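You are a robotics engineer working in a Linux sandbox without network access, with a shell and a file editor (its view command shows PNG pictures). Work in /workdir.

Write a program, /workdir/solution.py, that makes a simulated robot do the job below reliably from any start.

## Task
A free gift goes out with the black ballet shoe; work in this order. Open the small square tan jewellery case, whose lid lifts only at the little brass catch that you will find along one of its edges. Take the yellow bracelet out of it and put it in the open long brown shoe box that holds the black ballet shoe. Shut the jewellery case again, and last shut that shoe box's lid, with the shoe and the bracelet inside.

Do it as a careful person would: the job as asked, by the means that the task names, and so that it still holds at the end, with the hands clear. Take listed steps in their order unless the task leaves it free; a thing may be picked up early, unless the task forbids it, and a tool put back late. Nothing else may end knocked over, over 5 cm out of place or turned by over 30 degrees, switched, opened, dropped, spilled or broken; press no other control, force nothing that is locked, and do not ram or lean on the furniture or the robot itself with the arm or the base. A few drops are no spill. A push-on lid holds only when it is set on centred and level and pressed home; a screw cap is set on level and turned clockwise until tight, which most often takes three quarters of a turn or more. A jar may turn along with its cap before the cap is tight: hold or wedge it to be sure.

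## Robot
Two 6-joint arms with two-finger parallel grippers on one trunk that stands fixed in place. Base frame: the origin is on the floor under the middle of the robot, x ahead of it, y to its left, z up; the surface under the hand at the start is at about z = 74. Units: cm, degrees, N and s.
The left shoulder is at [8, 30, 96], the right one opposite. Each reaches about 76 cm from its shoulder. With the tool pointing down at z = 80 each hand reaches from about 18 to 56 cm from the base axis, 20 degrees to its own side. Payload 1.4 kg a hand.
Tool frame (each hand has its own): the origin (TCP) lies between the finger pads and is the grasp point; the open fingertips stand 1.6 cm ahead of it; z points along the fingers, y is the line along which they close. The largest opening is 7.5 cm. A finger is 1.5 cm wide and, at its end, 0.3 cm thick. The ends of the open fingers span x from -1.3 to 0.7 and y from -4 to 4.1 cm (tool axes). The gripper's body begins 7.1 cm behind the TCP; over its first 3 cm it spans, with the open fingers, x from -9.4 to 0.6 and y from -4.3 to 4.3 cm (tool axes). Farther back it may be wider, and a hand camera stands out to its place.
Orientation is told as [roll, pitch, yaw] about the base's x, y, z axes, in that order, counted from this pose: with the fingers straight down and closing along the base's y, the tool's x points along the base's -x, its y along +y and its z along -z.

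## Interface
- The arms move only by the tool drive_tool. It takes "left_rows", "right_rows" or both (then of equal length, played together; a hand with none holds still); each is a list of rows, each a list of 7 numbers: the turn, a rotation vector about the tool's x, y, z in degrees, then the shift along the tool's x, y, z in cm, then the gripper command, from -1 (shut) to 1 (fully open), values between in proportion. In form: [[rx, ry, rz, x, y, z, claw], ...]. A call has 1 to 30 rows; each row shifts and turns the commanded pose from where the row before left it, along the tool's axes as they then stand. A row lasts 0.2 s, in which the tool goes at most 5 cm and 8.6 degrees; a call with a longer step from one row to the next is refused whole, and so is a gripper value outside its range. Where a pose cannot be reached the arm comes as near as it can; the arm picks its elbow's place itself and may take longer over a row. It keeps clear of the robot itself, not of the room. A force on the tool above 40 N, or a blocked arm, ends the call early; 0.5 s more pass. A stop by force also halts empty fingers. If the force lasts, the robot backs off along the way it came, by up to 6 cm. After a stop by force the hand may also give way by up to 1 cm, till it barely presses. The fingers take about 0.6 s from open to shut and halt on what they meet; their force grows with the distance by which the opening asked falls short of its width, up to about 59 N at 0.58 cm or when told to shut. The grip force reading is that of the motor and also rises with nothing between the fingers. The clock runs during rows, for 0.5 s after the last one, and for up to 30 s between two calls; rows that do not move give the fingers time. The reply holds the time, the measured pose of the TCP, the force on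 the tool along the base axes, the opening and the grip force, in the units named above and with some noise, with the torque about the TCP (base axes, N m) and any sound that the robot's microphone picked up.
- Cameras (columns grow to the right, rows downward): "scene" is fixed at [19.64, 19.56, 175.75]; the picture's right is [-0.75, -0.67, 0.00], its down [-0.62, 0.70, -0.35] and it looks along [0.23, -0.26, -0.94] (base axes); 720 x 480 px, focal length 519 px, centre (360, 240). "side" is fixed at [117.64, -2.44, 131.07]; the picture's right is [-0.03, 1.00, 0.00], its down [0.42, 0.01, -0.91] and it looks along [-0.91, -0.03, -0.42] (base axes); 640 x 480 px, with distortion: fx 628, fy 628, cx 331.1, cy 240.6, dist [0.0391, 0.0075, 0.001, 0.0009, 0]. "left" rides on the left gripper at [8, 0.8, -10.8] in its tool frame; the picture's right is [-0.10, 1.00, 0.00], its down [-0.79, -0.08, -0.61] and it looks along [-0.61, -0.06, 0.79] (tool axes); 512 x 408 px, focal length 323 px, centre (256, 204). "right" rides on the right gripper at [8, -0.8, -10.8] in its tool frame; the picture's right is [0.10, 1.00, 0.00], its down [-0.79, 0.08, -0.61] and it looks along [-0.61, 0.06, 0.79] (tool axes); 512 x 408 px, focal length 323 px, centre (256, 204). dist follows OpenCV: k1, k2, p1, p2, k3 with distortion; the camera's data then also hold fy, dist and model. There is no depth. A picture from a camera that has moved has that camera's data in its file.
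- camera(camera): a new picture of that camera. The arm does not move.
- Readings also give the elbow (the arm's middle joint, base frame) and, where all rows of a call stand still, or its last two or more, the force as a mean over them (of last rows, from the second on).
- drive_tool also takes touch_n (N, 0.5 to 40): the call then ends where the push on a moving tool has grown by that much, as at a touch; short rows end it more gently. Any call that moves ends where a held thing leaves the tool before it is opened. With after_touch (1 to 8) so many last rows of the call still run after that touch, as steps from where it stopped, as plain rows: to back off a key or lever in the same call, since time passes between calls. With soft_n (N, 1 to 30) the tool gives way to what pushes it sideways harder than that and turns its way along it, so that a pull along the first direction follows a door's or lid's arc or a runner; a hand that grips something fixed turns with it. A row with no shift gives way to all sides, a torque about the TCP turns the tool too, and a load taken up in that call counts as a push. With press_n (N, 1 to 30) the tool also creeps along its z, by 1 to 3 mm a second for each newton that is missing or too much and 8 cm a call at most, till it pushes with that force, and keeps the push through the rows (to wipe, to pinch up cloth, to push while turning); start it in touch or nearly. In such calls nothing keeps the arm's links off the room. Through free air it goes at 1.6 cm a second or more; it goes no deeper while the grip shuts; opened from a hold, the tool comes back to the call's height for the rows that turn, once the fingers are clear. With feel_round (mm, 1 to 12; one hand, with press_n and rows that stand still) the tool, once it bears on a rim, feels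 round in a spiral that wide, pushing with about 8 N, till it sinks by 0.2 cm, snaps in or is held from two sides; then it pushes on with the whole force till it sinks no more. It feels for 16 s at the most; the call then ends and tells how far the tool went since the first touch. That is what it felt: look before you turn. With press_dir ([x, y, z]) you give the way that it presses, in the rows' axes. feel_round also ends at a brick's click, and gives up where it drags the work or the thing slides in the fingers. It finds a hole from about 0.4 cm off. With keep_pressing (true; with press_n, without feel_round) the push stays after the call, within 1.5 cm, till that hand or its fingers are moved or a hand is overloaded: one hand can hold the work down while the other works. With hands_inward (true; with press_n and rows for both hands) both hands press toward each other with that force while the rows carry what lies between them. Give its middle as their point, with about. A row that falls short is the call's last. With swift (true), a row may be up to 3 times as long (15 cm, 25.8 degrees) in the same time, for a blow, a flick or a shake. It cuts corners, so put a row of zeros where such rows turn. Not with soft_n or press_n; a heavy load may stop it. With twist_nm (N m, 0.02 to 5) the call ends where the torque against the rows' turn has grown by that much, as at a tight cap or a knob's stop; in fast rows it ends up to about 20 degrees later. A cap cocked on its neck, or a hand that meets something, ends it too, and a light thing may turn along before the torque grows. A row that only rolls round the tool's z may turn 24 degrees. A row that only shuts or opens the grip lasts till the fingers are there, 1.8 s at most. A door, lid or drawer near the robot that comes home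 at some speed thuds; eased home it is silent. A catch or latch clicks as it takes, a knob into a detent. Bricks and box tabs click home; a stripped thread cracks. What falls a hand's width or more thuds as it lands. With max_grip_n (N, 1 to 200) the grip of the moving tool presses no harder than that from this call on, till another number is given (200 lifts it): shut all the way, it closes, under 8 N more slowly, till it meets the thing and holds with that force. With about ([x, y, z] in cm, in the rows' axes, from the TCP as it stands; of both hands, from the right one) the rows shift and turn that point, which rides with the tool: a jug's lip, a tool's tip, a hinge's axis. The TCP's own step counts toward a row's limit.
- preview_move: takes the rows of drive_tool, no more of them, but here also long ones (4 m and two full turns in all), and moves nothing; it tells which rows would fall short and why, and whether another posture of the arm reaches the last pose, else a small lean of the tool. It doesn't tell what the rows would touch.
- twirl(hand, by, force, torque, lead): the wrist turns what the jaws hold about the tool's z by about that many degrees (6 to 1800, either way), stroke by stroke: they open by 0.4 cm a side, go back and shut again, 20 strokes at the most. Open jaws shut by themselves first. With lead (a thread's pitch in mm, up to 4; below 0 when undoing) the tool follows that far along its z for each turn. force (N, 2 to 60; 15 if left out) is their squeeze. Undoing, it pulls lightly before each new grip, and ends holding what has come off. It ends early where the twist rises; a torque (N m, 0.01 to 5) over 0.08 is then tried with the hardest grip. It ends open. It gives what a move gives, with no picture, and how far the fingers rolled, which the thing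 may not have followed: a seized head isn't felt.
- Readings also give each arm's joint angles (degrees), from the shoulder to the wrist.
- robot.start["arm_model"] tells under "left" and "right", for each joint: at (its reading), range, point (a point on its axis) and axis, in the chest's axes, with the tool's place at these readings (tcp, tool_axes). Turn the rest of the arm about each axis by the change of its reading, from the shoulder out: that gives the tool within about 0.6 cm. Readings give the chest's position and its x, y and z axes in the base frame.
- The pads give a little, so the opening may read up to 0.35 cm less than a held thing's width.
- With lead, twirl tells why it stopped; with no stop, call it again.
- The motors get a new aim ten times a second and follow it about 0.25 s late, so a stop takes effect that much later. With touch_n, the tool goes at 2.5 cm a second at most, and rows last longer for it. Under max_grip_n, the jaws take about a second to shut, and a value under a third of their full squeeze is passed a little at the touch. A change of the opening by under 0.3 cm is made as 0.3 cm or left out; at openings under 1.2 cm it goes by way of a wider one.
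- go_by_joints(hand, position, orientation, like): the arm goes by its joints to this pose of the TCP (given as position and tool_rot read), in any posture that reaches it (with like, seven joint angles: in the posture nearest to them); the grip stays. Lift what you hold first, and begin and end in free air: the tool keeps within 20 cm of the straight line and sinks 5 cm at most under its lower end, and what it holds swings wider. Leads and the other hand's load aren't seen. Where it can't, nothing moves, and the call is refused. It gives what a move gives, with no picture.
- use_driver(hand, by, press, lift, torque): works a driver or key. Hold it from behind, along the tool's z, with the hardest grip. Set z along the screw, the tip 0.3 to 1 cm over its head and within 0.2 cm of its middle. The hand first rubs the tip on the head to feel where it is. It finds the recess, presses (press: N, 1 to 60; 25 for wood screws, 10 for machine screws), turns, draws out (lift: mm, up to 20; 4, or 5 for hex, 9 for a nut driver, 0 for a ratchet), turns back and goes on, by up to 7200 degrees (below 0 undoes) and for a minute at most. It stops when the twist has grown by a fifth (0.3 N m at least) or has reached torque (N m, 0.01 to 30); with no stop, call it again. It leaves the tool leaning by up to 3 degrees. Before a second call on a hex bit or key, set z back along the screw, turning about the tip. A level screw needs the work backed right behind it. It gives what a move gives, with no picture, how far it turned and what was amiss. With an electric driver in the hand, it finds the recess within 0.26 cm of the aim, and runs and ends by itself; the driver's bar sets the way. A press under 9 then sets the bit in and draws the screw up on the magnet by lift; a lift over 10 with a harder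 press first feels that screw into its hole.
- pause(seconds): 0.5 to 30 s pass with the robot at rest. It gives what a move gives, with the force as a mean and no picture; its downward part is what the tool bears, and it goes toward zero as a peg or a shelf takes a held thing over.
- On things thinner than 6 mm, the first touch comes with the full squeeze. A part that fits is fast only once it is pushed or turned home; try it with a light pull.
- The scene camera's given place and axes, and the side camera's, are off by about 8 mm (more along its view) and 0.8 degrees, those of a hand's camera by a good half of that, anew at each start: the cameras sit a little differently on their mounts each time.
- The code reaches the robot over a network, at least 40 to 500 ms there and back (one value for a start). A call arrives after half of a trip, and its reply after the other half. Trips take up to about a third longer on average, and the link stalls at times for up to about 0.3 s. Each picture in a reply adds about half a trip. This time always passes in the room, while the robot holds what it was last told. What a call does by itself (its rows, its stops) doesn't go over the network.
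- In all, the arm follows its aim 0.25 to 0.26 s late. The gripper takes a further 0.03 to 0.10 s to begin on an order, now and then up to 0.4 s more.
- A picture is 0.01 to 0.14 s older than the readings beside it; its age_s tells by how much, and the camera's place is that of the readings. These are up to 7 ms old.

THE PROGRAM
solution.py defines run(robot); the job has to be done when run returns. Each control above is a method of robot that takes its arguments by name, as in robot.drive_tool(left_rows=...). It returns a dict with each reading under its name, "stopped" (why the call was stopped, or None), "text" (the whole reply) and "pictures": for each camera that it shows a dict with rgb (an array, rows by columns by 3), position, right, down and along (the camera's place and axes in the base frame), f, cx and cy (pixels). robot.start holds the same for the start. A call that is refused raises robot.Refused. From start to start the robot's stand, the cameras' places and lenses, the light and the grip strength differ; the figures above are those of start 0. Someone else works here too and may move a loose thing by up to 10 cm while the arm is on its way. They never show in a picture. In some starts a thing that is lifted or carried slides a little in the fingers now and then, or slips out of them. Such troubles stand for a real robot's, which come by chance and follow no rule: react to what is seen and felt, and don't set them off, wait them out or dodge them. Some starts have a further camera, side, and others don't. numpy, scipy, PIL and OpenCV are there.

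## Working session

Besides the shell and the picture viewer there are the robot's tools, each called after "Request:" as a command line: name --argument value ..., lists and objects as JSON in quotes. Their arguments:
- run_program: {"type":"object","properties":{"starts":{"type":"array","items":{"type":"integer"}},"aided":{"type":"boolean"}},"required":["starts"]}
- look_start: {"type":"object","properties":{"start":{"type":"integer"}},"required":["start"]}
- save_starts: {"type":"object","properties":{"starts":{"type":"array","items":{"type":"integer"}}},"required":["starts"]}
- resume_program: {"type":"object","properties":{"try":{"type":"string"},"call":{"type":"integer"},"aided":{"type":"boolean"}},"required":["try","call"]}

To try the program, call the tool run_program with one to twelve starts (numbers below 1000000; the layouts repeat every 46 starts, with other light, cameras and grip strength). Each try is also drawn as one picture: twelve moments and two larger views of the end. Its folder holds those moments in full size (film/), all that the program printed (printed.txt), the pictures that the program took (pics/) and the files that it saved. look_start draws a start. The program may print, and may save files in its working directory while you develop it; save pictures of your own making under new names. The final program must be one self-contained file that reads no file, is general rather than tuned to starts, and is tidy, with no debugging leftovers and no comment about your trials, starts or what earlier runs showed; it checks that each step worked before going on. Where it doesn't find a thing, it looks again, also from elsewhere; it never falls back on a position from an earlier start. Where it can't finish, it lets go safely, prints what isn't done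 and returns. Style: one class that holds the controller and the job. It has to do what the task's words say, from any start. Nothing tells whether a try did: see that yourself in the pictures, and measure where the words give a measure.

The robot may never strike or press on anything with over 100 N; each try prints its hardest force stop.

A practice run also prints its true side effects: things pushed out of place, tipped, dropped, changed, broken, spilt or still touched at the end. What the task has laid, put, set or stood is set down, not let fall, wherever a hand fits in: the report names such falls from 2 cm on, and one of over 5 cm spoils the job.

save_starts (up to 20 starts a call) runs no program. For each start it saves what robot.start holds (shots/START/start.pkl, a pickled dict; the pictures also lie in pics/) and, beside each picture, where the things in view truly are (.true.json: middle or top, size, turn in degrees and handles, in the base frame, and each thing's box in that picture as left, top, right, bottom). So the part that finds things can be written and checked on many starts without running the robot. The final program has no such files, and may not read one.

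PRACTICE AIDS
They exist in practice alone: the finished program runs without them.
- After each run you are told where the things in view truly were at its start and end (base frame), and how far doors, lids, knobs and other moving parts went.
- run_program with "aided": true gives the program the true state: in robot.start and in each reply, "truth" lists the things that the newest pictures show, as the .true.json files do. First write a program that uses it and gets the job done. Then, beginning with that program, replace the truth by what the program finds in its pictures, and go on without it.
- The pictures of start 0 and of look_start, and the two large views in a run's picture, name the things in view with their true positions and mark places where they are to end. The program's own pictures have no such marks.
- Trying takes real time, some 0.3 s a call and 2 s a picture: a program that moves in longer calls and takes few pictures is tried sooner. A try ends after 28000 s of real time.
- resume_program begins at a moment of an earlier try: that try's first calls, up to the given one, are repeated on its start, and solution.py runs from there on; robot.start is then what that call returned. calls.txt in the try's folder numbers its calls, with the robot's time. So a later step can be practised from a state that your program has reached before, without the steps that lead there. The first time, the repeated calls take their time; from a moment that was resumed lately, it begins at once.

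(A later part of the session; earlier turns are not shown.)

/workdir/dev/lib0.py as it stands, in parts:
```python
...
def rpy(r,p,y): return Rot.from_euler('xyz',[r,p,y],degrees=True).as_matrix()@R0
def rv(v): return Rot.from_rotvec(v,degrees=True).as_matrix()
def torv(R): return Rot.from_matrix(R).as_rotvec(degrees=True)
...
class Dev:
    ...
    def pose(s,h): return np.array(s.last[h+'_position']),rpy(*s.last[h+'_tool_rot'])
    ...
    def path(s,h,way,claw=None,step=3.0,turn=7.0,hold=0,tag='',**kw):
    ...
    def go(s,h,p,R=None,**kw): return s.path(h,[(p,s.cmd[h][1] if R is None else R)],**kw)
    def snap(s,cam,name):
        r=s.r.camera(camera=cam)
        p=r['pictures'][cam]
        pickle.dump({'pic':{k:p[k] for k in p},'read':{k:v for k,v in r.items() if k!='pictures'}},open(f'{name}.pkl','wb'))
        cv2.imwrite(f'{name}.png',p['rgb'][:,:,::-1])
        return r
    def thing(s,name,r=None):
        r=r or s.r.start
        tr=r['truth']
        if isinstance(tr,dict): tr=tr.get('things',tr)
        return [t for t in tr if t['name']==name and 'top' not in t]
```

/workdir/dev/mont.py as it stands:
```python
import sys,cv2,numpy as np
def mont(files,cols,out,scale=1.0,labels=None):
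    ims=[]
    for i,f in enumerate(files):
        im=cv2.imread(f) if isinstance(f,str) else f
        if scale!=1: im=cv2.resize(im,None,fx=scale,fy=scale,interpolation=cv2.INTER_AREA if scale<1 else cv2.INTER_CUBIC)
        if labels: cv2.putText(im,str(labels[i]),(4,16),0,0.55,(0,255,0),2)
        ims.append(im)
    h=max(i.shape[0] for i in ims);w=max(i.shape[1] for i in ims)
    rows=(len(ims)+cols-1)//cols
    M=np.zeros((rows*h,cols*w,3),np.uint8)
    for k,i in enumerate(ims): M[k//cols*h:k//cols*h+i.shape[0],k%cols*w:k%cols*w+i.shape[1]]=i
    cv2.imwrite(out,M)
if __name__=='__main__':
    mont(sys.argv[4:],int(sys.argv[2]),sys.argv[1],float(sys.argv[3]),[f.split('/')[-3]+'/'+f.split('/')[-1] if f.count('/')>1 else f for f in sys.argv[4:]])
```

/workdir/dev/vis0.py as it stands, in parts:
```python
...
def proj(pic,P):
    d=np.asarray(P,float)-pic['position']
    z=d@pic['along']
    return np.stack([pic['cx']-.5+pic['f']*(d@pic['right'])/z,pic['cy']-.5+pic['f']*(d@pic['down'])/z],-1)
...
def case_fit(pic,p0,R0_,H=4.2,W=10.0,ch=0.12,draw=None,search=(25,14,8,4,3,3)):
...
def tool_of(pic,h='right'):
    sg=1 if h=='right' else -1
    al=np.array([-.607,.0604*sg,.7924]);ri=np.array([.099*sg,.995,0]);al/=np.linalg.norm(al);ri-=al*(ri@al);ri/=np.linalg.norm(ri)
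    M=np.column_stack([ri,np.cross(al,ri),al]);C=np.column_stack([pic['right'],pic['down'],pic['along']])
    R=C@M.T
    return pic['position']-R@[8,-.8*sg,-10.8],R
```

View /workdir/dev/m1.png

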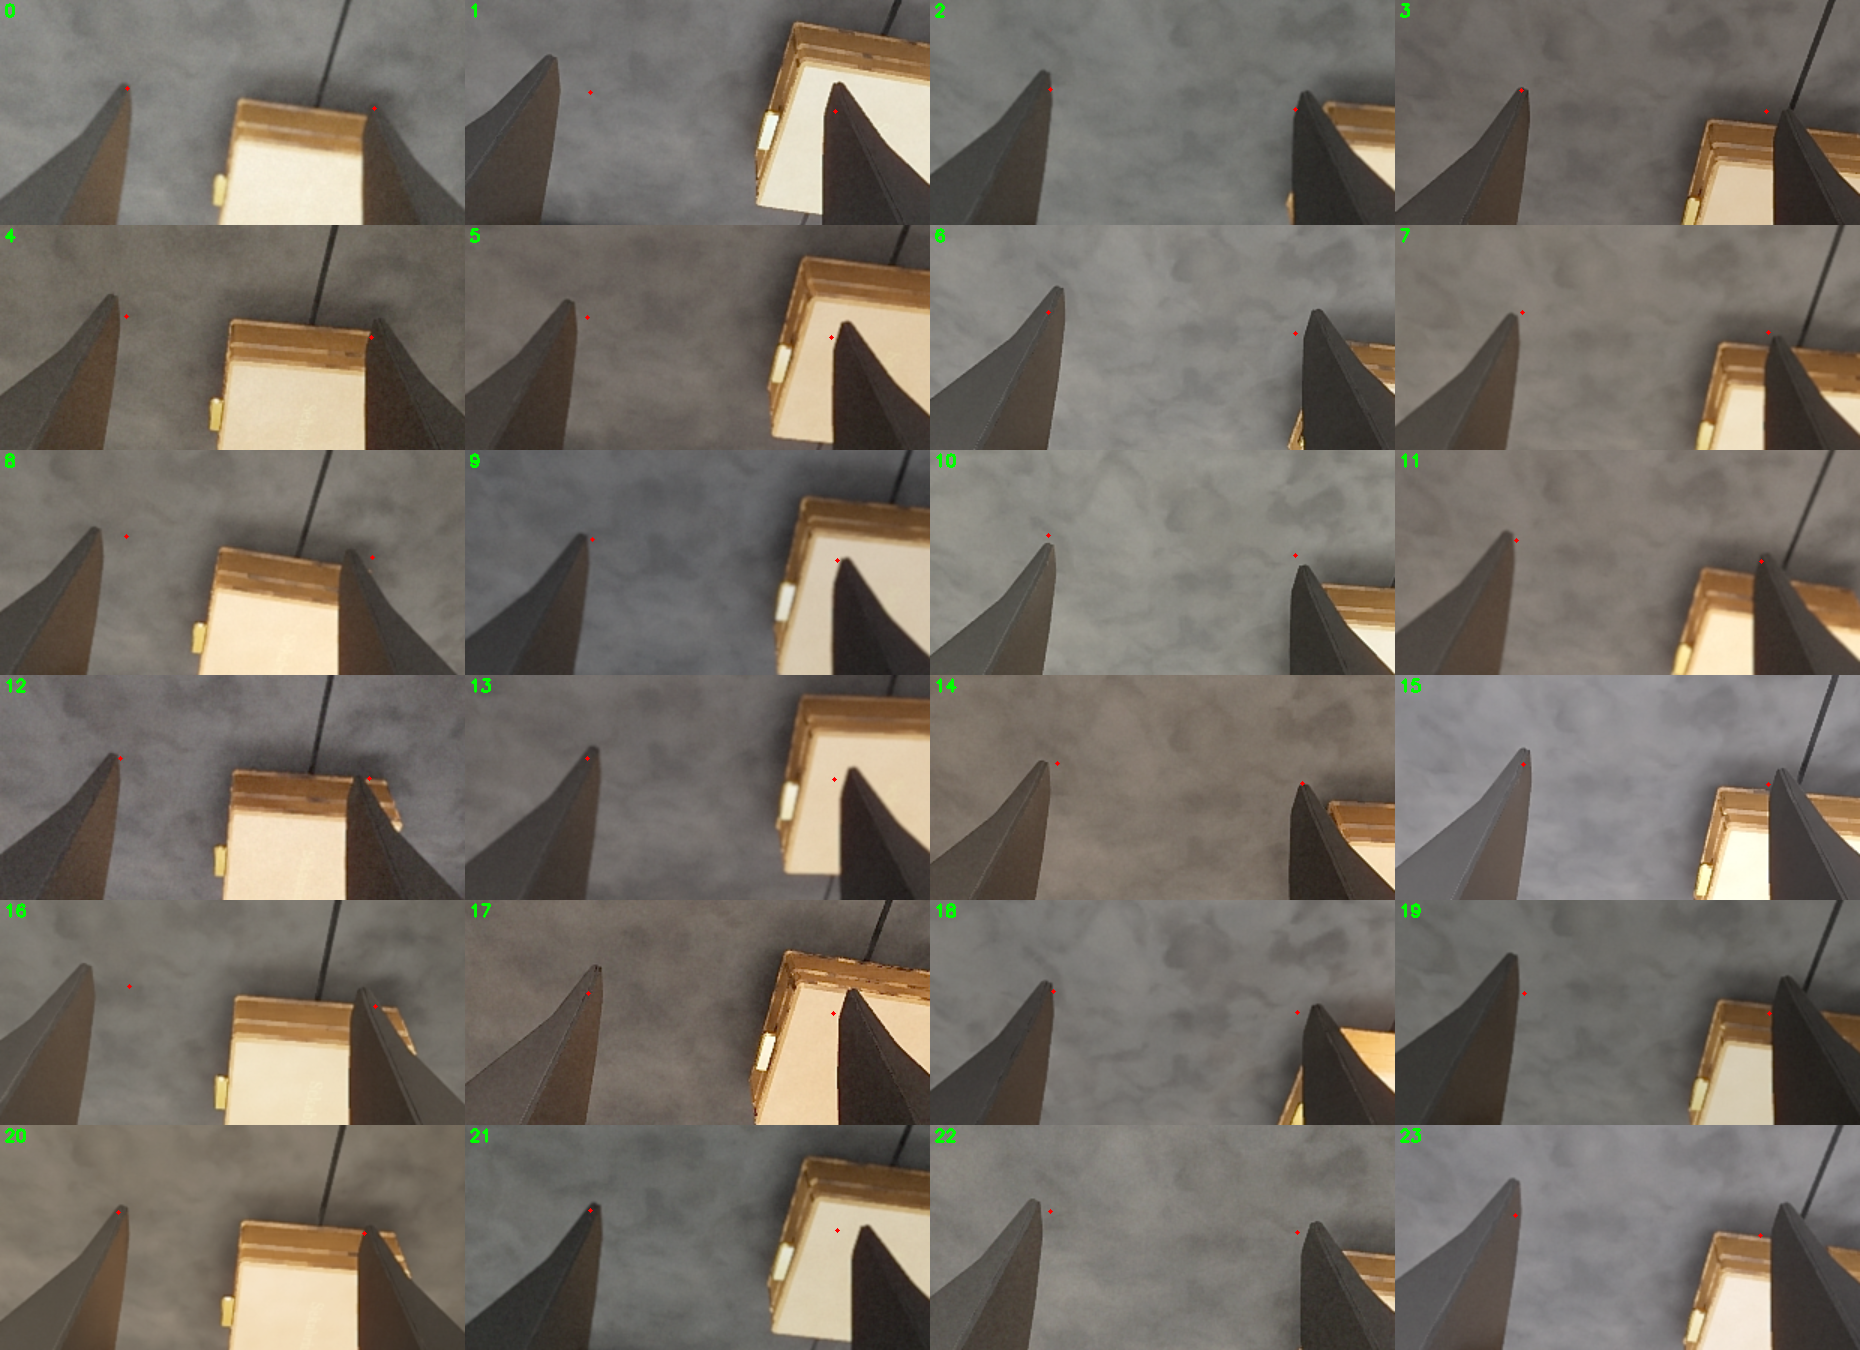

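```bash
cd /workdir; cat > dev/t3.py <<'E'
exec(open('dev/lib0.py').read());exec(open('dev/vis0.py').read())
from mont import mont
np.set_printoptions(precision=2,suppress=True,linewidth=150)
M=np.array([[.0974,.9953,0],[-.787,.077,-.6122],[-.6093,.0597,.7907]])
def cam(x,sg=1):
    Mm=M*[1,sg,1];Mm[0]*=sg
    A=Mm@rv(x[3:]).T
    return dict(position=np.array([8,-.8*sg,-10.8])+x[:3],right=A[0],down=A[1],along=A[2],f=323.,cx=256.,cy=204.)
# start 1 hand-picked
obs=[(7.5,'tip',(147.5,147.5),(338.3,165.8)),(2.96,'tip',(204.4,152.6),(284.4,159.4)),(2.96,'ib',(207.9,175.7),(277.9,181.4)),(2.96,'ob',(172,194.3),(306.4,201.4))]
def f(v):
    c=cam(np.r_[v[:3],0,0,0]);P={'tip':[0.0,v[3],1.6],'ib':[v[4],v[5],v[6]],'ob':v[7:10]};r=[]
    for w,n,l,rr in obs:
        p=P[n];r+=list(proj(c,[p[0],-w/2-p[1],p[2]])+.5-l)+list(proj(c,[p[0],w/2+p[1],p[2]])+.5-rr)
    return np.r_[r,v[5]*10,(v[7]-.6)*3]
r=least_squares(f,[0,0,0,.1,-1,0,1,.6,1,-1]);print(r.x,r.fun)
im=cv2.imread('runs/004_start1/c.png');im=(255*(im/255.)**.55).astype(np.uint8)
im2=cv2.imread('runs/004_start1/d.png');im2=(255*(im2/255.)**.55).astype(np.uint8)
mont([im[100:],im2[100:]],1,'dev/m1.png',2.2)
E
python3 dev/t3.py
```

```text
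[-1.43  0.65  0.75  0.16 -0.71 -0.04  1.03  0.32  0.69 -1.68] [-0.59  0.52 -0.6  -1.37 -0.76  0.3  -0.66  0.39 -0.92 -0.09 -0.77 -0.04  1.8  -1.58  1.61  1.82 -0.43 -0.84]
```

View /workdir/dev/m1.png

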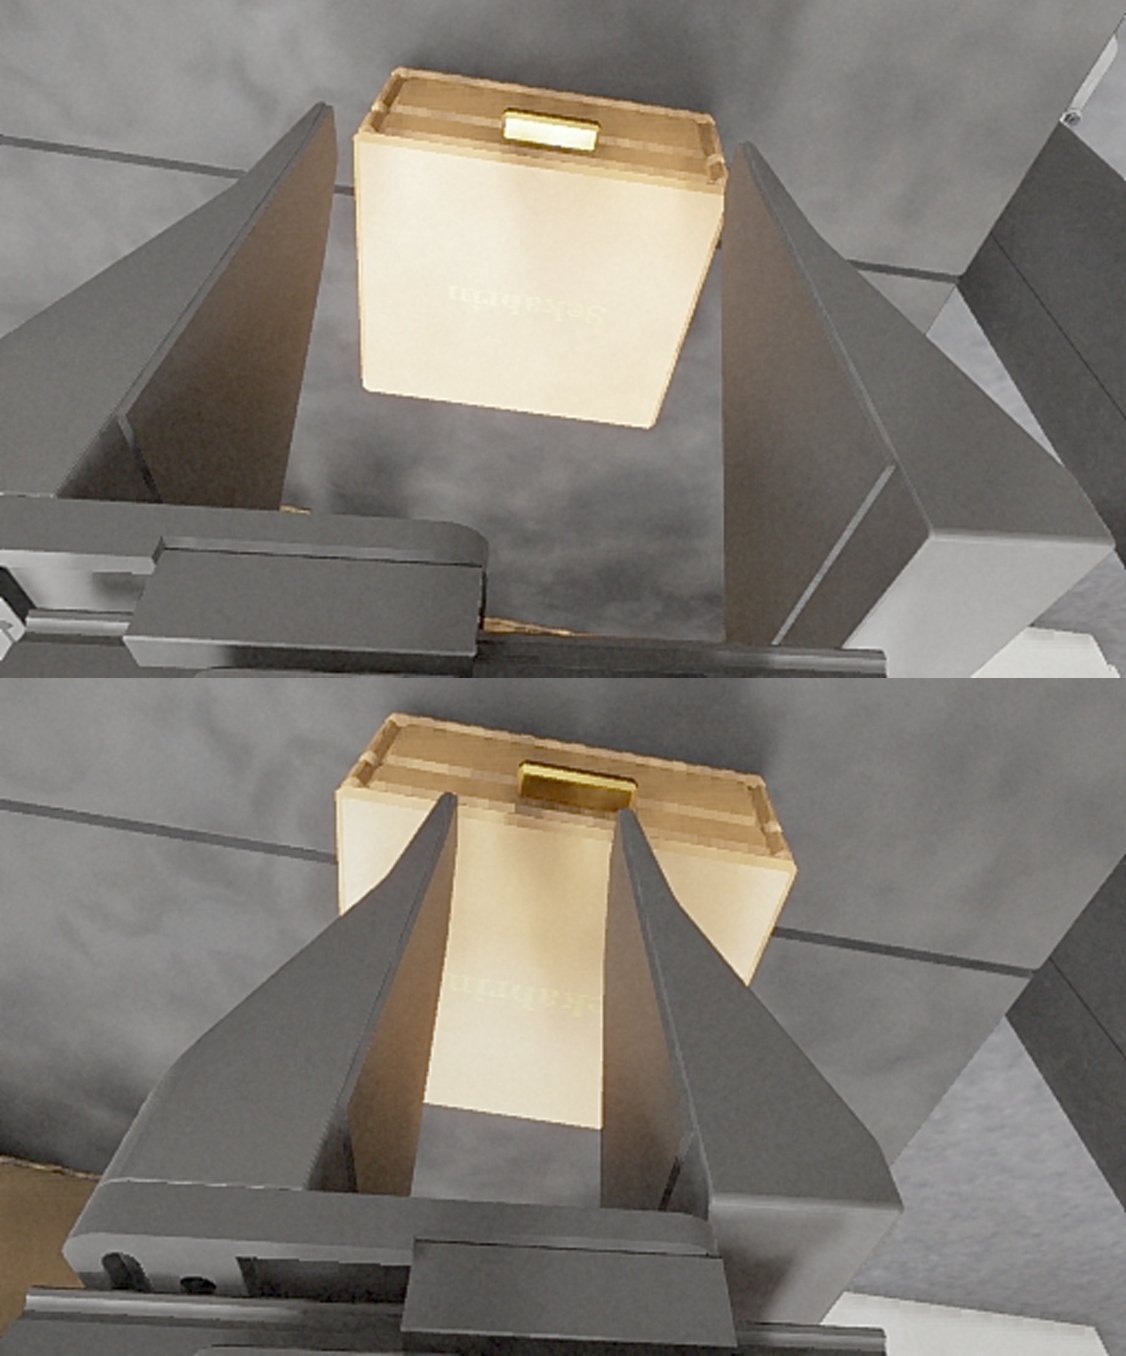

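```bash
cd /workdir; cat > dev/t4.py <<'E'
exec(open('dev/lib0.py').read());exec(open('dev/vis0.py').read())
from mont import mont
from scipy.sparse import lil_matrix
np.set_printoptions(precision=2,suppress=True,linewidth=150)
M=np.array([[.0974,.9953,0],[-.787,.077,-.6122],[-.6093,.0597,.7907]])
def cam(x,sg=1):
    Mm=M*[1,sg,1];Mm[0]*=sg
    A=Mm@rv(x[3:]).T
    return dict(position=np.array([8,-.8*sg,-10.8])+x[:3],right=A[0],down=A[1],along=A[2],f=323.,cx=256.,cy=204.)
# outline from inner base, round the tip, to outer base
OUT=np.array([[-4.2,0,-3.5],[-1.7,0,-.3],[-.7,0,1.05],[0.1,0,1.6],[.25,.25,1.6],[.32,.45,0],[.32,.69,-1.68],[.32,2.2,-5.]])
CNT=[14,8,5,2,8,8,14]
def samples(O,w):
    P=[];T=[]
    for s in(-1,1):
        Q=O*[1,s,1]+[0,s*w/2,0]
        for i,n in enumerate(CNT):
            for t in (np.arange(n)+.5)/n: P.append(Q[i]+t*(Q[i+1]-Q[i]));T.append(s*(Q[i+1]-Q[i]))
    return np.array(P),np.array(T)
def normals(c,P,T):
    u=proj(c,P);t=proj(c,P+.01*T)-u;t/=np.linalg.norm(t,axis=1)[:,None]
    return u,np.c_[t[:,1],-t[:,0]]
def feat(rgb,s): return gaussian_filter(np.log(rgb.astype(np.float32).sum(2)+40),s)
def coarse(rgb,w,O,sg):
    F=feat(rgb,1.5);gy,gx=np.gradient(F);P,T=samples(O,w);best=(-9,None)
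    Mm=cam(np.zeros(6),sg);A=np.array([Mm['right'],Mm['down'],Mm['along']])
    u0,N=normals(Mm,P,T);pc=(P-Mm['position'])@A.T
    g=np.arange(-1.6,1.61,.08)
    for dz in np.arange(-2.4,2.41,.15):
        U=np.round(255.5+323*(pc[None,:,0]-g[:,None])/(pc[:,2]-dz)).astype(int).clip(0,511)
        V=np.round(203.5+323*(pc[None,:,1]-g[:,None])/(pc[:,2]-dz)).astype(int).clip(0,407)
        sc=np.clip(gx[V[None],U[:,None]]*N[:,0]+gy[V[None],U[:,None]]*N[:,1],-.02,.06).mean(2)
        i,j=np.unravel_index(sc.argmax(),sc.shape)
        if sc[i,j]>best[0]: best=(sc[i,j],np.array([g[i],g[j],dz])@A)
    return np.r_[best[1],0,0,0],best[0]
def meas(F,c,O,w,rng):
    P,T=samples(O,w);u,N=normals(c,P,T)
    s=np.arange(-rng-1,rng+1.01,.5);S=u[:,None]+s[None,:,None]*N[:,None]
    v=map_coordinates(F,[S[...,1],S[...,0]],order=1,mode='nearest')
    g=v[:,4:]-v[:,:-4];sm=s[2:-2];k=g.argmax(1).clip(1,g.shape[1]-2);i=np.arange(len(k))
    a,b,cc=g[i,k-1],g[i,k],g[i,k+1];off=sm[k]+.5*np.clip(.5*(a-cc)/np.minimum(a-2*b+cc,-1e-6),-1,1)
    return u+off[:,None]*N,N,np.clip(b/.15,0,1)
data=[]
for s in range(46):
    st=pickle.load(open(f'shots/{s}/start.pkl','rb'));data.append([s,st['pictures']['right']['rgb'],st['right_gripper_width']])
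for n,w in[('c',7.5),('d',2.96)]: data.append([1,pickle.load(open(f'runs/004_start1/{n}.pkl','rb'))['pic']['rgb'],w])
X=np.zeros((46,6))
for s,rgb,w in data[:46]: X[s],sc=coarse(rgb,w,OUT,1)
print(X[:6])
Fs=[feat(d[1],.8) for d in data]
O=OUT.copy()
for rng in(5,3,2,2):
    Ms=[meas(F,cam(X[d[0]]),O,d[2],rng) for F,d in zip(Fs,data)]
    def f(v):
        Oo=v[:O.size].reshape(-1,3);Xx=v[O.size:].reshape(-1,6);r=[]
        for d,(T,N,W) in zip(data,Ms): r.append(((proj(cam(Xx[d[0]]),samples(Oo,d[2])[0])-T)*N).sum(1)*W)
        return np.concatenate(r+[(Xx/[1,1,1,.6,.6,.6]).ravel()*.5,((Oo-OUT)*[.5,.5,3]).ravel(),Oo[:4,1]*10])
    v=np.r_[O.ravel(),X.ravel()]
    n=len(f(v));J=lil_matrix((n,len(v)));J[:,:O.size]=1;m=2*sum(CNT)
    for k,d in enumerate(data): J[k*m:(k+1)*m,O.size+6*d[0]:O.size+6*d[0]+6]=1
    for k in range(46*6): J[len(data)*m+k,O.size+k]=1
    r=least_squares(f,v,jac_sparsity=J,loss='soft_l1',f_scale=.5,max_nfev=25,x_scale='jac')
    O=r.x[:O.size].reshape(-1,3);X=r.x[O.size:].reshape(-1,6)
    print(rng,np.median(abs(r.fun[:len(data)*m])));print(O.round(2).tolist(),X.mean(0),X.std(0),X[1])
print((X[:,:3]@M.T).std(0),abs(X[:,:3]@M.T).max(0))
pickle.dump((O,X),open('dev/fing.pkl','wb'))
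ims=[]
for d in data[:10]+data[-2:]:
    im=cv2.resize((np.clip((d[1][:,:,::-1]/255.)**.7,0,1)*255).astype(np.uint8)[110:330,40:450],None,fx=1.5,fy=1.5)
    for u in proj(cam(X[d[0]]),samples(O,d[2])[0]): cv2.circle(im,tuple(((u+.5-[40,110])*1.5).astype(int)),1,(0,0,255),-1)
    ims.append(im)
mont(ims,3,'dev/m1.png')
E
time python3 dev/t4.py
```

```text
[[ 0.36 -0.04 -0.86  0.    0.    0.  ]
 [-1.22  0.6   0.34  0.    0.    0.  ]
 [-0.28  0.11 -0.41  0.    0.    0.  ]
 [-0.12 -0.31  0.12  0.    0.    0.  ]
 [-0.46  0.13 -0.18  0.    0.    0.  ]
 [-0.7   0.15  0.4   0.    0.    0.  ]]
5 0.13266685359499686
[[-4.54, 0.17, -3.28], [-1.39, -0.03, 0.12], [-0.63, 0.01, 1.18], [0.39, 0.03, 1.19], [0.4, 0.26, 1.34], [0.45, 0.39, 0.72], [0.47, 0.77, -1.58], [0.55, 2.13, -5.03]] [-0.21  0.03 -0.3   0.04 -0.04  0.03] [0.41 0.3  0.41 0.29 0.29 0.28] [-1.01  0.64  0.37  0.25 -0.06 -0.24]
3 0.1221399138756869
[[-4.61, 0.18, -3.44], [-1.52, -0.03, -0.14], [-0.52, 0.01, 1.2], [0.49, 0.02, 1.23], [0.51, 0.27, 1.37], [0.56, 0.36, 0.83], [0.57, 0.77, -1.51], [0.65, 2.15, -5.0]] [-0.11  0.03 -0.27  0.03 -0.03  0.02] [0.41 0.29 0.42 0.29 0.29 0.29] [-0.9   0.64  0.42  0.26 -0.11 -0.28]
2 0.11214593382875515
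[[-4.68, 0.2, -3.46], [-1.63, -0.03, -0.27], [-0.49, 0.01, 1.24], [0.52, 0.02, 1.29], [0.54, 0.27, 1.42], [0.57, 0.34, 1.09], [0.61, 0.76, -1.45], [0.68, 2.17, -5.0]] [-0.08  0.03 -0.22  0.02 -0.03  0.01] [0.41 0.29 0.41 0.29 0.3  0.29] [-0.86  0.64  0.47  0.27 -0.12 -0.28]
2 0.11235158232567609
[[-4.64, 0.19, -3.43], [-1.63, -0.03, -0.29], [-0.49, 0.01, 1.24], [0.52, 0.02, 1.3], [0.55, 0.25, 1.4], [0.56, 0.32, 1.21], [0.61, 0.76, -1.46], [0.68, 2.17, -4.99]] [-0.07  0.02 -0.22  0.01 -0.03 -0.01] [0.41 0.29 0.41 0.29 0.29 0.29] [-0.86  0.64  0.47  0.28 -0.11 -0.29]
[0.29 0.25 0.53] [0.76 0.68 1.29]
real	1m45.785s
user	1m44.954s
sys	0m0.374s
```

View /workdir/dev/m1.png

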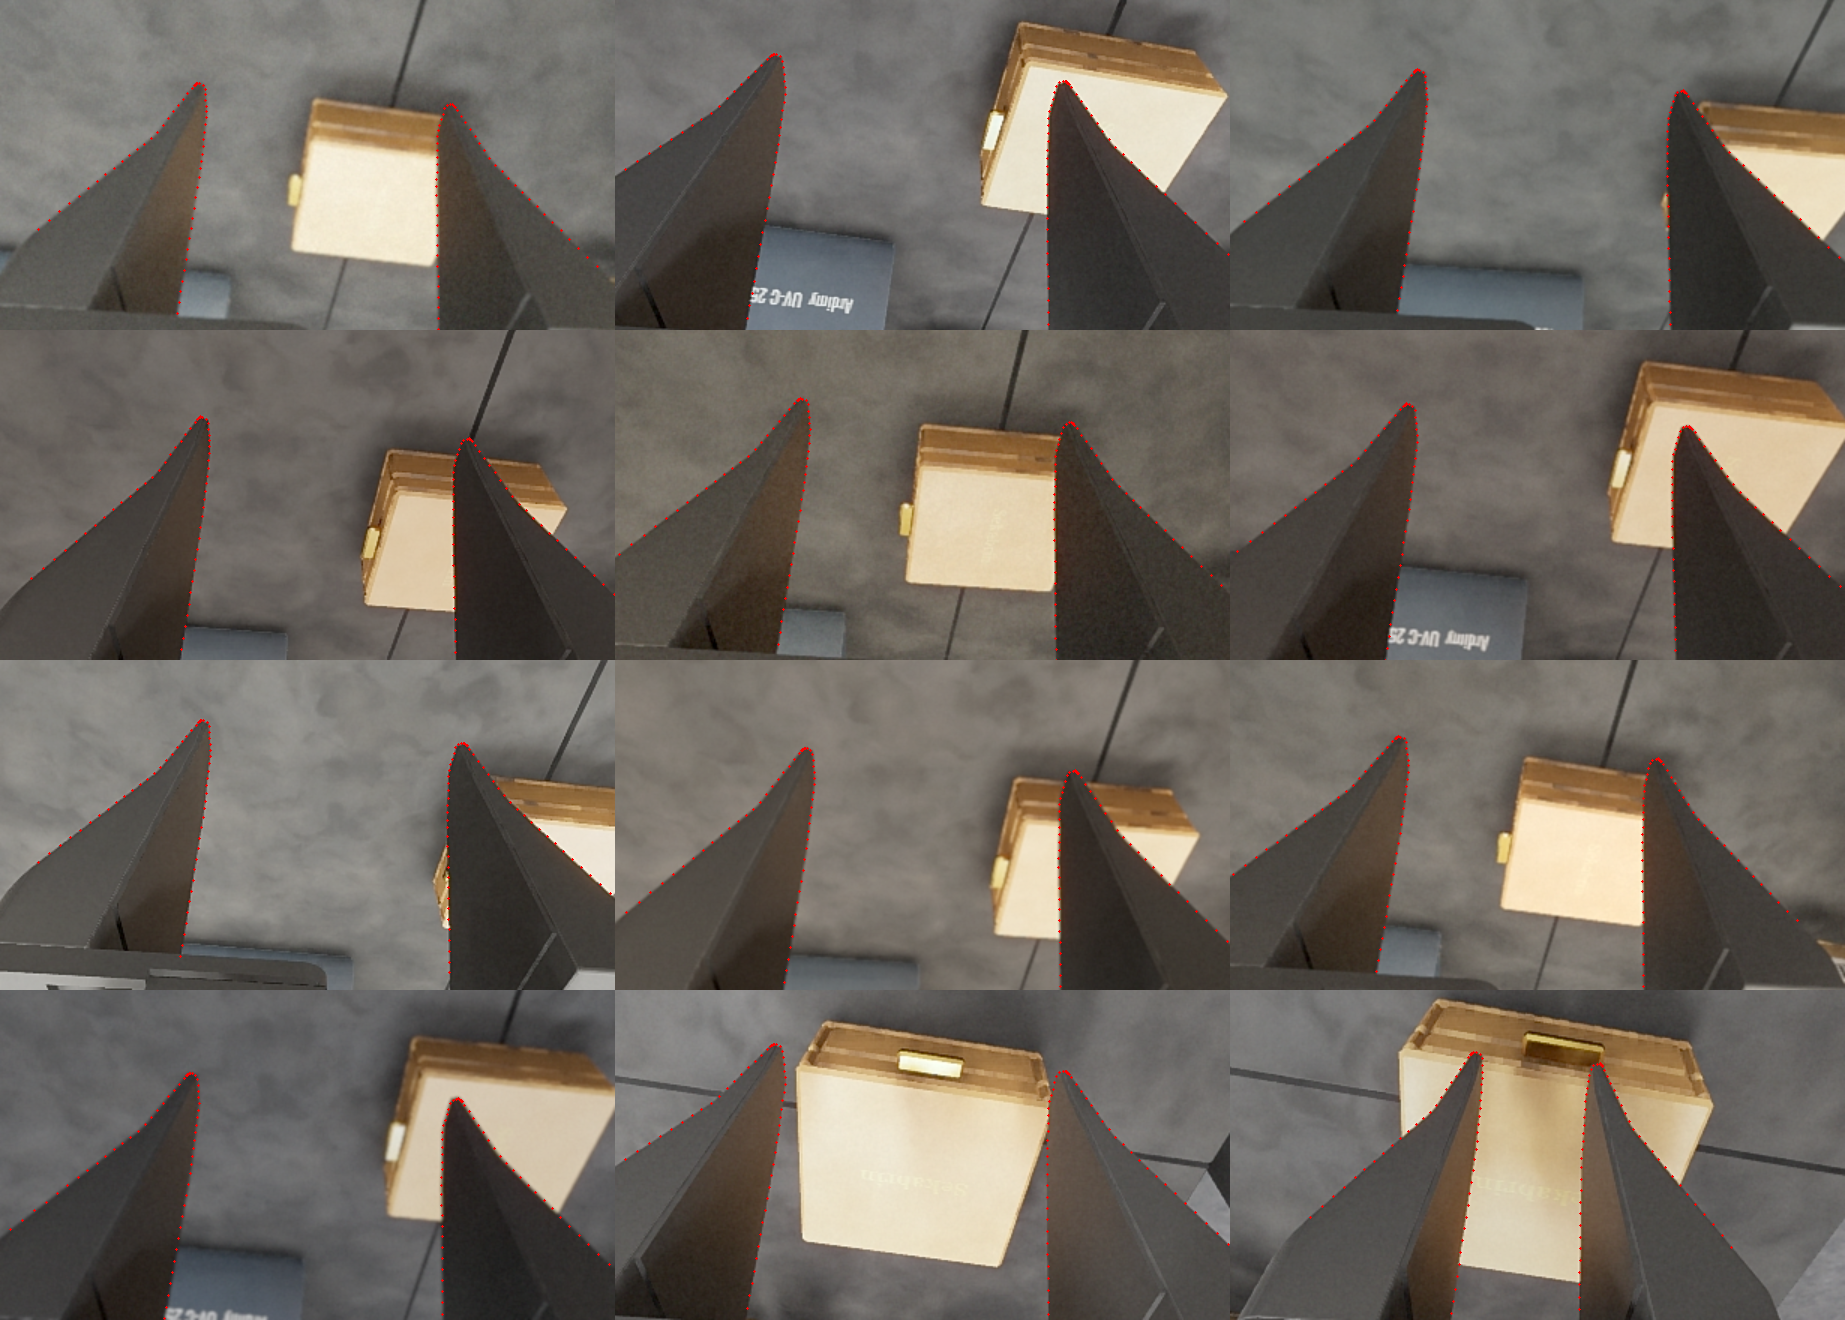

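```bash
cd /workdir; cat >> dev/vis0.py <<'E'
MOUNT=np.array([[.0974,.9953,0],[-.787,.077,-.6122],[-.6093,.0597,.7907]])
FING=np.array([[-4.57,.19,-3.21],[-1.56,-.03,-.07],[-.42,0,1.46],[.59,.02,1.52],[.62,.26,1.6],[.68,.76,-1.24],[.75,2.17,-4.77]])
FCNT=[14,8,5,2,14,14]
def mcam(x,sg=1):
    Mm=MOUNT*[1,sg,1];Mm[0]*=sg
    A=Mm@rv(x[3:]).T
    return dict(position=np.array([8,-.8*sg,-10.8])+x[:3],right=A[0],down=A[1],along=A[2],f=323.,cx=256.,cy=204.)
def fsamples(w):
    P=[];T=[]
    for s in(-1,1):
        Q=FING*[1,s,1]+[0,s*w/2,0]
        for i,n in enumerate(FCNT):
            for t in (np.arange(n)+.5)/n: P.append(Q[i]+t*(Q[i+1]-Q[i]));T.append(s*(Q[i+1]-Q[i]))
    return np.array(P),np.array(T)
def normals(c,P,T):
    u=proj(c,P);t=proj(c,P+.01*T)-u;t/=np.linalg.norm(t,axis=1)[:,None]
    return u,np.c_[t[:,1],-t[:,0]]
def calib(rgb,w,sg=1):
    L=np.log(rgb.astype(np.float32).sum(2)+40)
    gy,gx=np.gradient(gaussian_filter(L,1.5));P,T=fsamples(w);best=(-9,None)
    Mm=mcam(np.zeros(6),sg);A=np.array([Mm['right'],Mm['down'],Mm['along']])
    u0,N=normals(Mm,P,T);pc=(P-Mm['position'])@A.T
    g=np.arange(-1.6,1.61,.08)
    for dz in np.arange(-2.4,2.41,.15):
        U=np.round(255.5+323*(pc[None,:,0]-g[:,None])/(pc[:,2]-dz)).astype(int).clip(0,511)
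        V=np.round(203.5+323*(pc[None,:,1]-g[:,None])/(pc[:,2]-dz)).astype(int).clip(0,407)
        sc=np.clip(gx[V[None],U[:,None]]*N[:,0]+gy[V[None],U[:,None]]*N[:,1],-.02,.06).mean(2)
        i,j=np.unravel_index(sc.argmax(),sc.shape)
        if sc[i,j]>best[0]: best=(sc[i,j],np.array([g[i],g[j],dz])@A)
    x=np.r_[best[1],0,0,0];F=gaussian_filter(L,.8)
    for rng in(5,3,2):
        u,N=normals(mcam(x,sg),P,T)
        s=np.arange(-rng-1,rng+1.01,.5);S=u[:,None]+s[None,:,None]*N[:,None]
        v=map_coordinates(F,[S[...,1],S[...,0]],order=1,mode='nearest')
        g=v[:,4:]-v[:,:-4];sm=s[2:-2];k=g.argmax(1).clip(1,g.shape[1]-2);i=np.arange(len(k))
        a,b,cc=g[i,k-1],g[i,k],g[i,k+1];off=sm[k]+.5*np.clip(.5*(a-cc)/np.minimum(a-2*b+cc,-1e-6),-1,1)
        Tg=u+off[:,None]*N;W=np.clip(b/.15,0,1)
        x=least_squares(lambda x:np.r_[((proj(mcam(x,sg),P)-Tg)*N).sum(1)*W,x/[1,1,1,.3,.3,.3]*.5],x,loss='soft_l1',f_scale=.5).x
    return x
def fixpic(pic,x,h='right',pose=None):
    p,R=pose if pose is not None else tool_of(pic,h)
    c=mcam(x,1 if h=='right' else -1)
    return dict(pic,position=p+R@c['position'],right=R@c['right'],down=R@c['down'],along=R@c['along'])
E
sed -i 's/al=np.array(\[-.607,.0604\*sg,.7924\]);ri=np.array(\[.099\*sg,.995,0\])/al=np.array([-.6093,.0597*sg,.7907]);ri=np.array([.0974*sg,.9953,0])/' dev/vis0.py
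cat > dev/t1.py <<'E'
exec(open('dev/lib0.py').read());exec(open('dev/vis0.py').read())
np.set_printoptions(precision=2,suppress=True)
x=calib(pickle.load(open('shots/1/start.pkl','rb'))['pictures']['right']['rgb'],7.5);print(x)
print(calib(pickle.load(open(f'runs/004_start1/d.pkl','rb'))['pic']['rgb'],2.96))
reads={'a':([39.98,-22.04,92.51],[.4,-.5,0]),'b':([43.98,-24.72,84.94],[.6,-10.5,-.1]),'c':([47.94,-27.96,83.68],[-.2,-.5,89.3]),'d':([48.35,-25.94,81.01],[-.7,-.6,90.2]),'e':([48.04,-27.95,79.34],[0,-24.5,89.8])}
for H in (4.2,4.3):
  for n in 'abcde':
    D=pickle.load(open(f'runs/004_start1/{n}.pkl','rb'));pic=D['pic']
    tcp,Rt=np.array(reads[n][0]),rpy(*reads[n][1])
    p,R,m,fr=case_fit(fixpic(pic,x,pose=(tcp,Rt)),np.array([48,-20,74.]),np.eye(3),H=H)
    true_tcp=R.T@(tcp-p)+[48,-20,74]
    print(H,n,p,torv(R),round(m,2),round(fr,2),'tcp err',true_tcp-tcp,Rt.T@(pic['position']-tcp))
E
python3 dev/t1.py
```

```text
[-0.78  0.63  0.73  0.29 -0.31 -0.34]
[-0.85  0.62  0.78  0.24 -0.06 -0.37]
4.2 a [ 47.11 -19.97  74.22] [ 1.65  2.18 -2.96] 0.09 0.9 tcp err [ 0.3   0.11 -0.45] [  8.09  -0.86 -10.83]
4.2 b [ 47.63 -20.08  74.23] [ 1.87  1.76 -2.96] 0.1 0.86 tcp err [ 0.27  0.24 -0.19] [  8.06  -0.83 -10.8 ]
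4.2 c [ 47.73 -20.14  74.34] [ 2.71  2.59 -2.84] 0.1 0.89 tcp err [0.22 0.6  0.03] [  8.07  -0.71 -10.81]
4.2 d [ 47.72 -20.23  74.29] [ 2.41  2.46 -2.91] 0.13 0.53 tcp err [ 0.27  0.55 -0.03] [  8.07  -0.67 -10.78]
4.2 e [ 47.95 -19.92  74.57] [ 5.66  3.23 -2.63] 0.44 0.57 tcp err [0.12 0.44 0.2 ] [  8.04  -0.68 -10.85]
4.3 a [ 47.13 -19.96  74.1 ] [ 1.76  2.76 -2.92] 0.12 0.93 tcp err [ 0.09  0.13 -0.4 ] [  8.09  -0.86 -10.83]
4.3 b [ 47.67 -20.07  74.11] [ 2.08  2.04 -2.89] 0.11 0.85 tcp err [ 0.17  0.27 -0.07] [  8.06  -0.83 -10.8 ]
4.3 c [ 47.73 -20.09  74.23] [ 2.34  2.62 -2.82] 0.1 0.96 tcp err [0.21 0.5  0.1 ] [  8.07  -0.71 -10.81]
4.3 d [ 47.71 -20.19  74.17] [ 2.07  2.47 -2.9 ] 0.15 0.54 tcp err [0.27 0.47 0.06] [  8.07  -0.67 -10.78]
4.3 e [ 47.95 -19.97  74.5 ] [ 4.28  3.11 -2.78] 0.35 0.63 tcp err [0.15 0.36 0.09] [  8.04  -0.68 -10.85]
```

```bash
cd /workdir; cat > dev/lib1.py <<'E'
np.set_printoptions(precision=2,suppress=True,linewidth=200)
class Dev2(Dev):
    def __init__(s,robot):
        super().__init__(robot)
        s.mount={'right':calib(robot.start['pictures']['right']['rgb'],7.5),'left':calib(robot.start['pictures']['left']['rgb'],7.5,-1)}
        s.quiet=False
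    def say(s,h,tag=''):
        if s.quiet: return
        l=s.last;p,R=s.pose(h);c,Rc=s.cmd[h]
        extra=[x for x in l['text'].split('\n') if not x.startswith(('left','right','time','chest'))]
        print(tag,'t',l['time'],'p',p,'err',p-c,np.round(torv(R@Rc.T),1),'F',l[h+'_ft_force'],'w',l[h+'_gripper_width'],l[h+'_grasp_force'],'stop',l['stopped'],extra or '')
    def look(s,h,name):
        r=s.snap(h,name);s.tr=r
        return fixpic(r['pictures'][h],s.mount[h],h,s.pose(h))
    def settle(s,h,p,R,tol=.08,n=6,tag='settle'):
        for i in range(n):
            a,Ra=s.pose(h);e=p-a;w=torv(R@Ra.T)
            print('   ',tag,i,e,w)
            if np.linalg.norm(e)<tol and np.linalg.norm(w)<1.2: break
            c,Rc=s.cmd[h];s.quiet=True
            s.go(h,c+e*.8,rv(w*.6)@Rc);s.quiet=False
    def truth(s,cam,name):
        r=s.snap(cam,name)
        print('   TRUTH',name,[(t['name'],t['centre'],t.get('now',t.get('tilt')),t.get('yaw'),t.get('size') if 'brac' in t['name'] else '') for t in r['truth'] if t['name'].startswith(('jewelry','brac','long')) and 'centre' in t])
        return r
E
cat > dev/e2.py <<'E'
def run(robot):
    d=Dev2(robot);h='right'
    c=np.array(d.thing('jewelry case')[0]['centre'])-[0,0,1.4];C=np.eye(3)
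    tilt=40
    Rg=rpy(0,-tilt,90)
    grip=np.array([-.55,0,.75])
    tab=np.array([0,-5.42,3.4])
    d.go(h,c+tab+[0,-3,8],rpy(0,-15,90),tag='over')
    c,C,m,fr=case_fit(d.look(h,'a'),c,C,H=4.25);print(c,torv(C),m,fr)
    for off,cl in(([0,-1.5,3.5],.3),([0,-.8,1.2],.3),([0,0,0],.3)):
        R=C@Rg;p=c+C@(tab+off)-R@grip
        d.go(h,p,R,claw=cl,tag='near');d.settle(h,p,R)
        c,C,m,fr=case_fit(d.look(h,'b%d'%off[2]),c,C,H=4.25,search=(8,4,3,3));print(c,torv(C),m,fr)
        a,Ra=d.pose(h);print('tab in tool',Ra.T@(c+C@tab-a))
    d.truth('side','s0')
    d.path(h,[],claw=-1,hold=6,max_grip_n=15,tag='shut');d.look(h,'c')
    p0,Ra=d.pose(h);d.cmd[h]
    piv=c+C@[0,5,2.8];pc,Rc=d.cmd[h]
    for a0,a1 in((0,10),(10,25),(25,45),(45,65)):
        way=[(piv+rv([-a,0,0])@(pc-piv),rv([-a,0,0])@Rc) for a in np.arange(a0+2.5,a1+.1,2.5)]
        d.path(h,way,tag='arc%d'%a1);d.truth('side','s%d'%a1)
    d.look(h,'d')
    d.path(h,[],claw=.3,hold=6,tag='open');d.truth('side','s99')
    d.go(h,d.cmd[h][0]+[0,-6,4]);d.truth('side','s100');d.look(h,'e');d.snap('scene','sc')
E
cat dev/lib0.py dev/vis0.py dev/lib1.py dev/e2.py > solution.py
```

```text
(no output)
```

Request:
run_program --starts '[1]' --aided true

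```text
start 1: the program ran to its end; ended at 30 s after 36 calls; force stops 0; side effects: none; picture: runs/005_start1/film.png
truly, at the start (base frame, cm): jewelry case lid middle [48.0, -20.1, 78.0], turned to -0.0 degrees (shut 0.0, open 100.0); long shoe box top [41.9, 16.2, 74.3], turned -96.0 degrees; long shoe box lid middle [41.0, 6.4, 90.6], turned to 120.0 degrees (shut 0.0, open 150.0); slide sandal middle [44.9, 30.4, 87.5], turned -91.0 degrees; narrow shoe box lid middle [47.3, 30.6, 84.2], turned to -0.0 degrees (shut 0.0, open 150.0); jewelry case middle [48.0, -20.0, 75.4], turned 0.0 degrees; narrow shoe box middle [47.3, 29.9, 79.1], turned -93.0 degrees; long shoe box middle [41.1, 16.3, 79.1], turned -96.0 degrees; ballet shoe middle [41.9, 15.9, 77.4], turned -90.0 degrees; sneaker middle [49.3, 44.9, 92.8], turned -87.0 degrees; small carton lid middle [50.8, 48.2, 86.8], turned to -0.0 degrees (shut 0.0, open 150.0); small carton middle [50.8, 49.0, 80.3], turned -89.0 degrees; ballet shoe middle [57.0, 57.6, 90.9], turned -88.0 degrees; UV shoe sanitizer middle [83.2, -41.0, 81.7], turned -90.0 degrees; wash dish middle [80.0, -22.0, 76.3], turned -90.0 degrees
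truly, at the end (base frame, cm): jewelry case lid middle [48.1, -15.5, 81.9], turned to 66.7 degrees (shut 0.0, open 100.0); bracelet middle [48.0, -19.6, 74.9], turned -92.0 degrees; long shoe box top [41.9, 16.2, 74.3], turned -96.0 degrees; long shoe box lid middle [41.0, 6.4, 90.6], turned to 120.0 degrees (shut 0.0, open 150.0); slide sandal middle [44.9, 30.4, 87.5], turned -91.0 degrees; narrow shoe box lid middle [47.3, 30.6, 84.2], turned to -0.0 degrees (shut 0.0, open 150.0); jewelry case middle [47.9, -19.6, 75.4], turned -2.0 degrees; narrow shoe box middle [47.3, 29.9, 79.1], turned -93.0 degrees; long shoe box middle [41.1, 16.3, 79.1], turned -96.0 degrees; ballet shoe middle [41.9, 15.9, 77.4], turned -90.0 degrees; sneaker middle [49.3, 44.9, 92.8], turned -87.0 degrees; small carton lid middle [50.8, 48.2, 86.8], turned to -0.0 degrees (shut 0.0, open 150.0); small carton middle [50.8, 49.0, 80.3], turned -89.0 degrees; UV shoe sanitizer start key middle [64.4, -47.0, 79.6], slid to -0.0 (shut 0.0, open 0.5); wash dish middle [80.0, -22.0, 76.3], turned -90.0 degrees; ballet shoe middle [57.0, 57.6, 90.9], turned -88.0 degrees
truly, parts that move: jewelry case lid turns from 0 (shut) to 100 (open) degrees: -0 at the start, -0 to 66.7 on the way, 66.7 at the end; long shoe box lid turns from 0 (shut) to 150 (open) degrees: 120 at the start, 120 to 120 on the way, 120 at the end; narrow shoe box lid turns from 0 (shut) to 150 (open) degrees: -0 at the start, -0 to -0 on the way, -0 at the end; small carton lid turns from 0 (shut) to 150 (open) degrees: -0 at the start, -0 to -0 on the way, -0 at the end; worn shoe box lid turns from 0 (shut) to 150 (open) degrees: -0 at the start, -0 to -0 on the way, -0 at the end; UV shoe sanitizer start key slides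 from 0 (shut) to 5 (open) mm: -0 at the start, -0 to -0 on the way, -0 at the end
6  -26.1   79.02] err [-0.01 -0.06 -0.55] [ 0.5  0.1 -0.2] F [6.1, -2.6, -1.4] w 2.56 15.2 stop None 
   TRUTH s10 [('jewelry case lid', [47.9, -19.6, 78.5], 6.5, None, ''), ('bracelet', [47.9, -19.7, 74.9], 0, -91.0, [7.5, 7.5, 1.0]), ('long shoe box lid', [41.0, 6.4, 90.6], 120.0, None, ''), ('jewelry case', [47.9, -19.6, 75.4], 0, -1.0, ''), ('long shoe box', [41.1, 16.3, 79.1], 0, -96.0, '')]
arc25 t 21.4 p [ 47.31 -25.34  81.55] err [-0.3  -0.14 -0.88] [ 0.3  0.6 -0.2] F [4.7, -0.5, -2.6] w 2.56 15.5 stop None 
   TRUTH s25 [('jewelry case lid', [47.7, -19.0, 79.7], 20.3, None, ''), ('bracelet', [47.7, -19.7, 74.9], 0, -91.0, [7.5, 7.5, 1.0]), ('long shoe box lid', [41.0, 6.4, 90.6], 120.0, None, ''), ('jewelry case', [47.7, -19.7, 75.4], 0, -2.0, ''), ('long shoe box', [41.1, 16.3, 79.1], 0, -96.0, '')]
arc45 t 23.7 p [ 47.18 -23.09  85.54] err [-0.43 -0.11 -0.17] [ 0.4  0.6 -0.2] F [0.0, -1.0, -2.2] w 2.56 15.3 stop None 
   TRUTH s45 [('jewelry case lid', [47.6, -17.8, 81.5], 45.8, None, ''), ('bracelet', [47.7, -19.9, 75.1], 1, -92.0, [7.5, 7.5, 1.0]), ('long shoe box lid', [41.0, 6.4, 90.6], 120.0, None, ''), ('jewelry case', [47.6, -19.9, 75.6], 1, -2.0, ''), ('long shoe box', [41.1, 16.3, 79.1], 0, -96.0, '')]
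arc65 t 25.9 p [ 47.29 -19.78  87.88] err [-0.32 -0.01 -0.16] [ 1.   0.9 -0.3] F [-11.2, -7.0, -2.9] w 2.56 15.2 stop None 
   TRUTH s65 [('jewelry case lid', [47.9, -15.8, 82.4], 65.8, None, ''), ('bracelet', [48.0, -19.5, 75.3], 3, -92.0, [7.5, 7.5, 1.0]), ('long shoe box lid', [41.0, 6.4, 90.6], 120.0, None, ''), ('jewelry case', [47.9, -19.5, 75.8], 3, -2.0, ''), ('long shoe box', [41.1, 16.3, 79.1], 0, -96.0, '')]
open t 28.1 p [ 47.44 -19.72  88.08] err [-0.17  0.05  0.04] [ 1.   0.6 -0.3] F [-4.3, -2.6, -0.6] w 4.86 0.2 stop None 
   TRUTH s99 [('jewelry case lid', [48.1, -15.5, 81.9], 66.7, None, ''), ('bracelet', [48.0, -19.6, 74.9], 0, -92.0, [7.5, 7.5, 1.0]), ('long shoe box lid', [41.0, 6.4, 90.6], 120.0, None, ''), ('jewelry case', [47.9, -19.6, 75.4], 0, -2.0, ''), ('long shoe box', [41.1, 16.3, 79.1], 0, -96.0, '')]
 t 29.3 p [ 47.71 -25.54  91.57] err [ 0.1   0.23 -0.47] [ 0.5  0.3 -0.3] F [4.4, 1.9, -1.0] w 4.86 0.1 stop None 
   TRUTH s100 [('jewelry case lid', [48.1, -15.5, 81.9], 66.7, None, ''), ('bracelet', [48.0, -19.6, 74.9], 0, -92.0, [7.5, 7.5, 1.0]), ('long shoe box lid', [41.0, 6.4, 90.6], 120.0, None, ''), ('jewelry case', [47.9, -19.6, 75.4], 0, -2.0, ''), ('long shoe box', [41.1, 16.3, 79.1], 0, -96.0, '')]
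```

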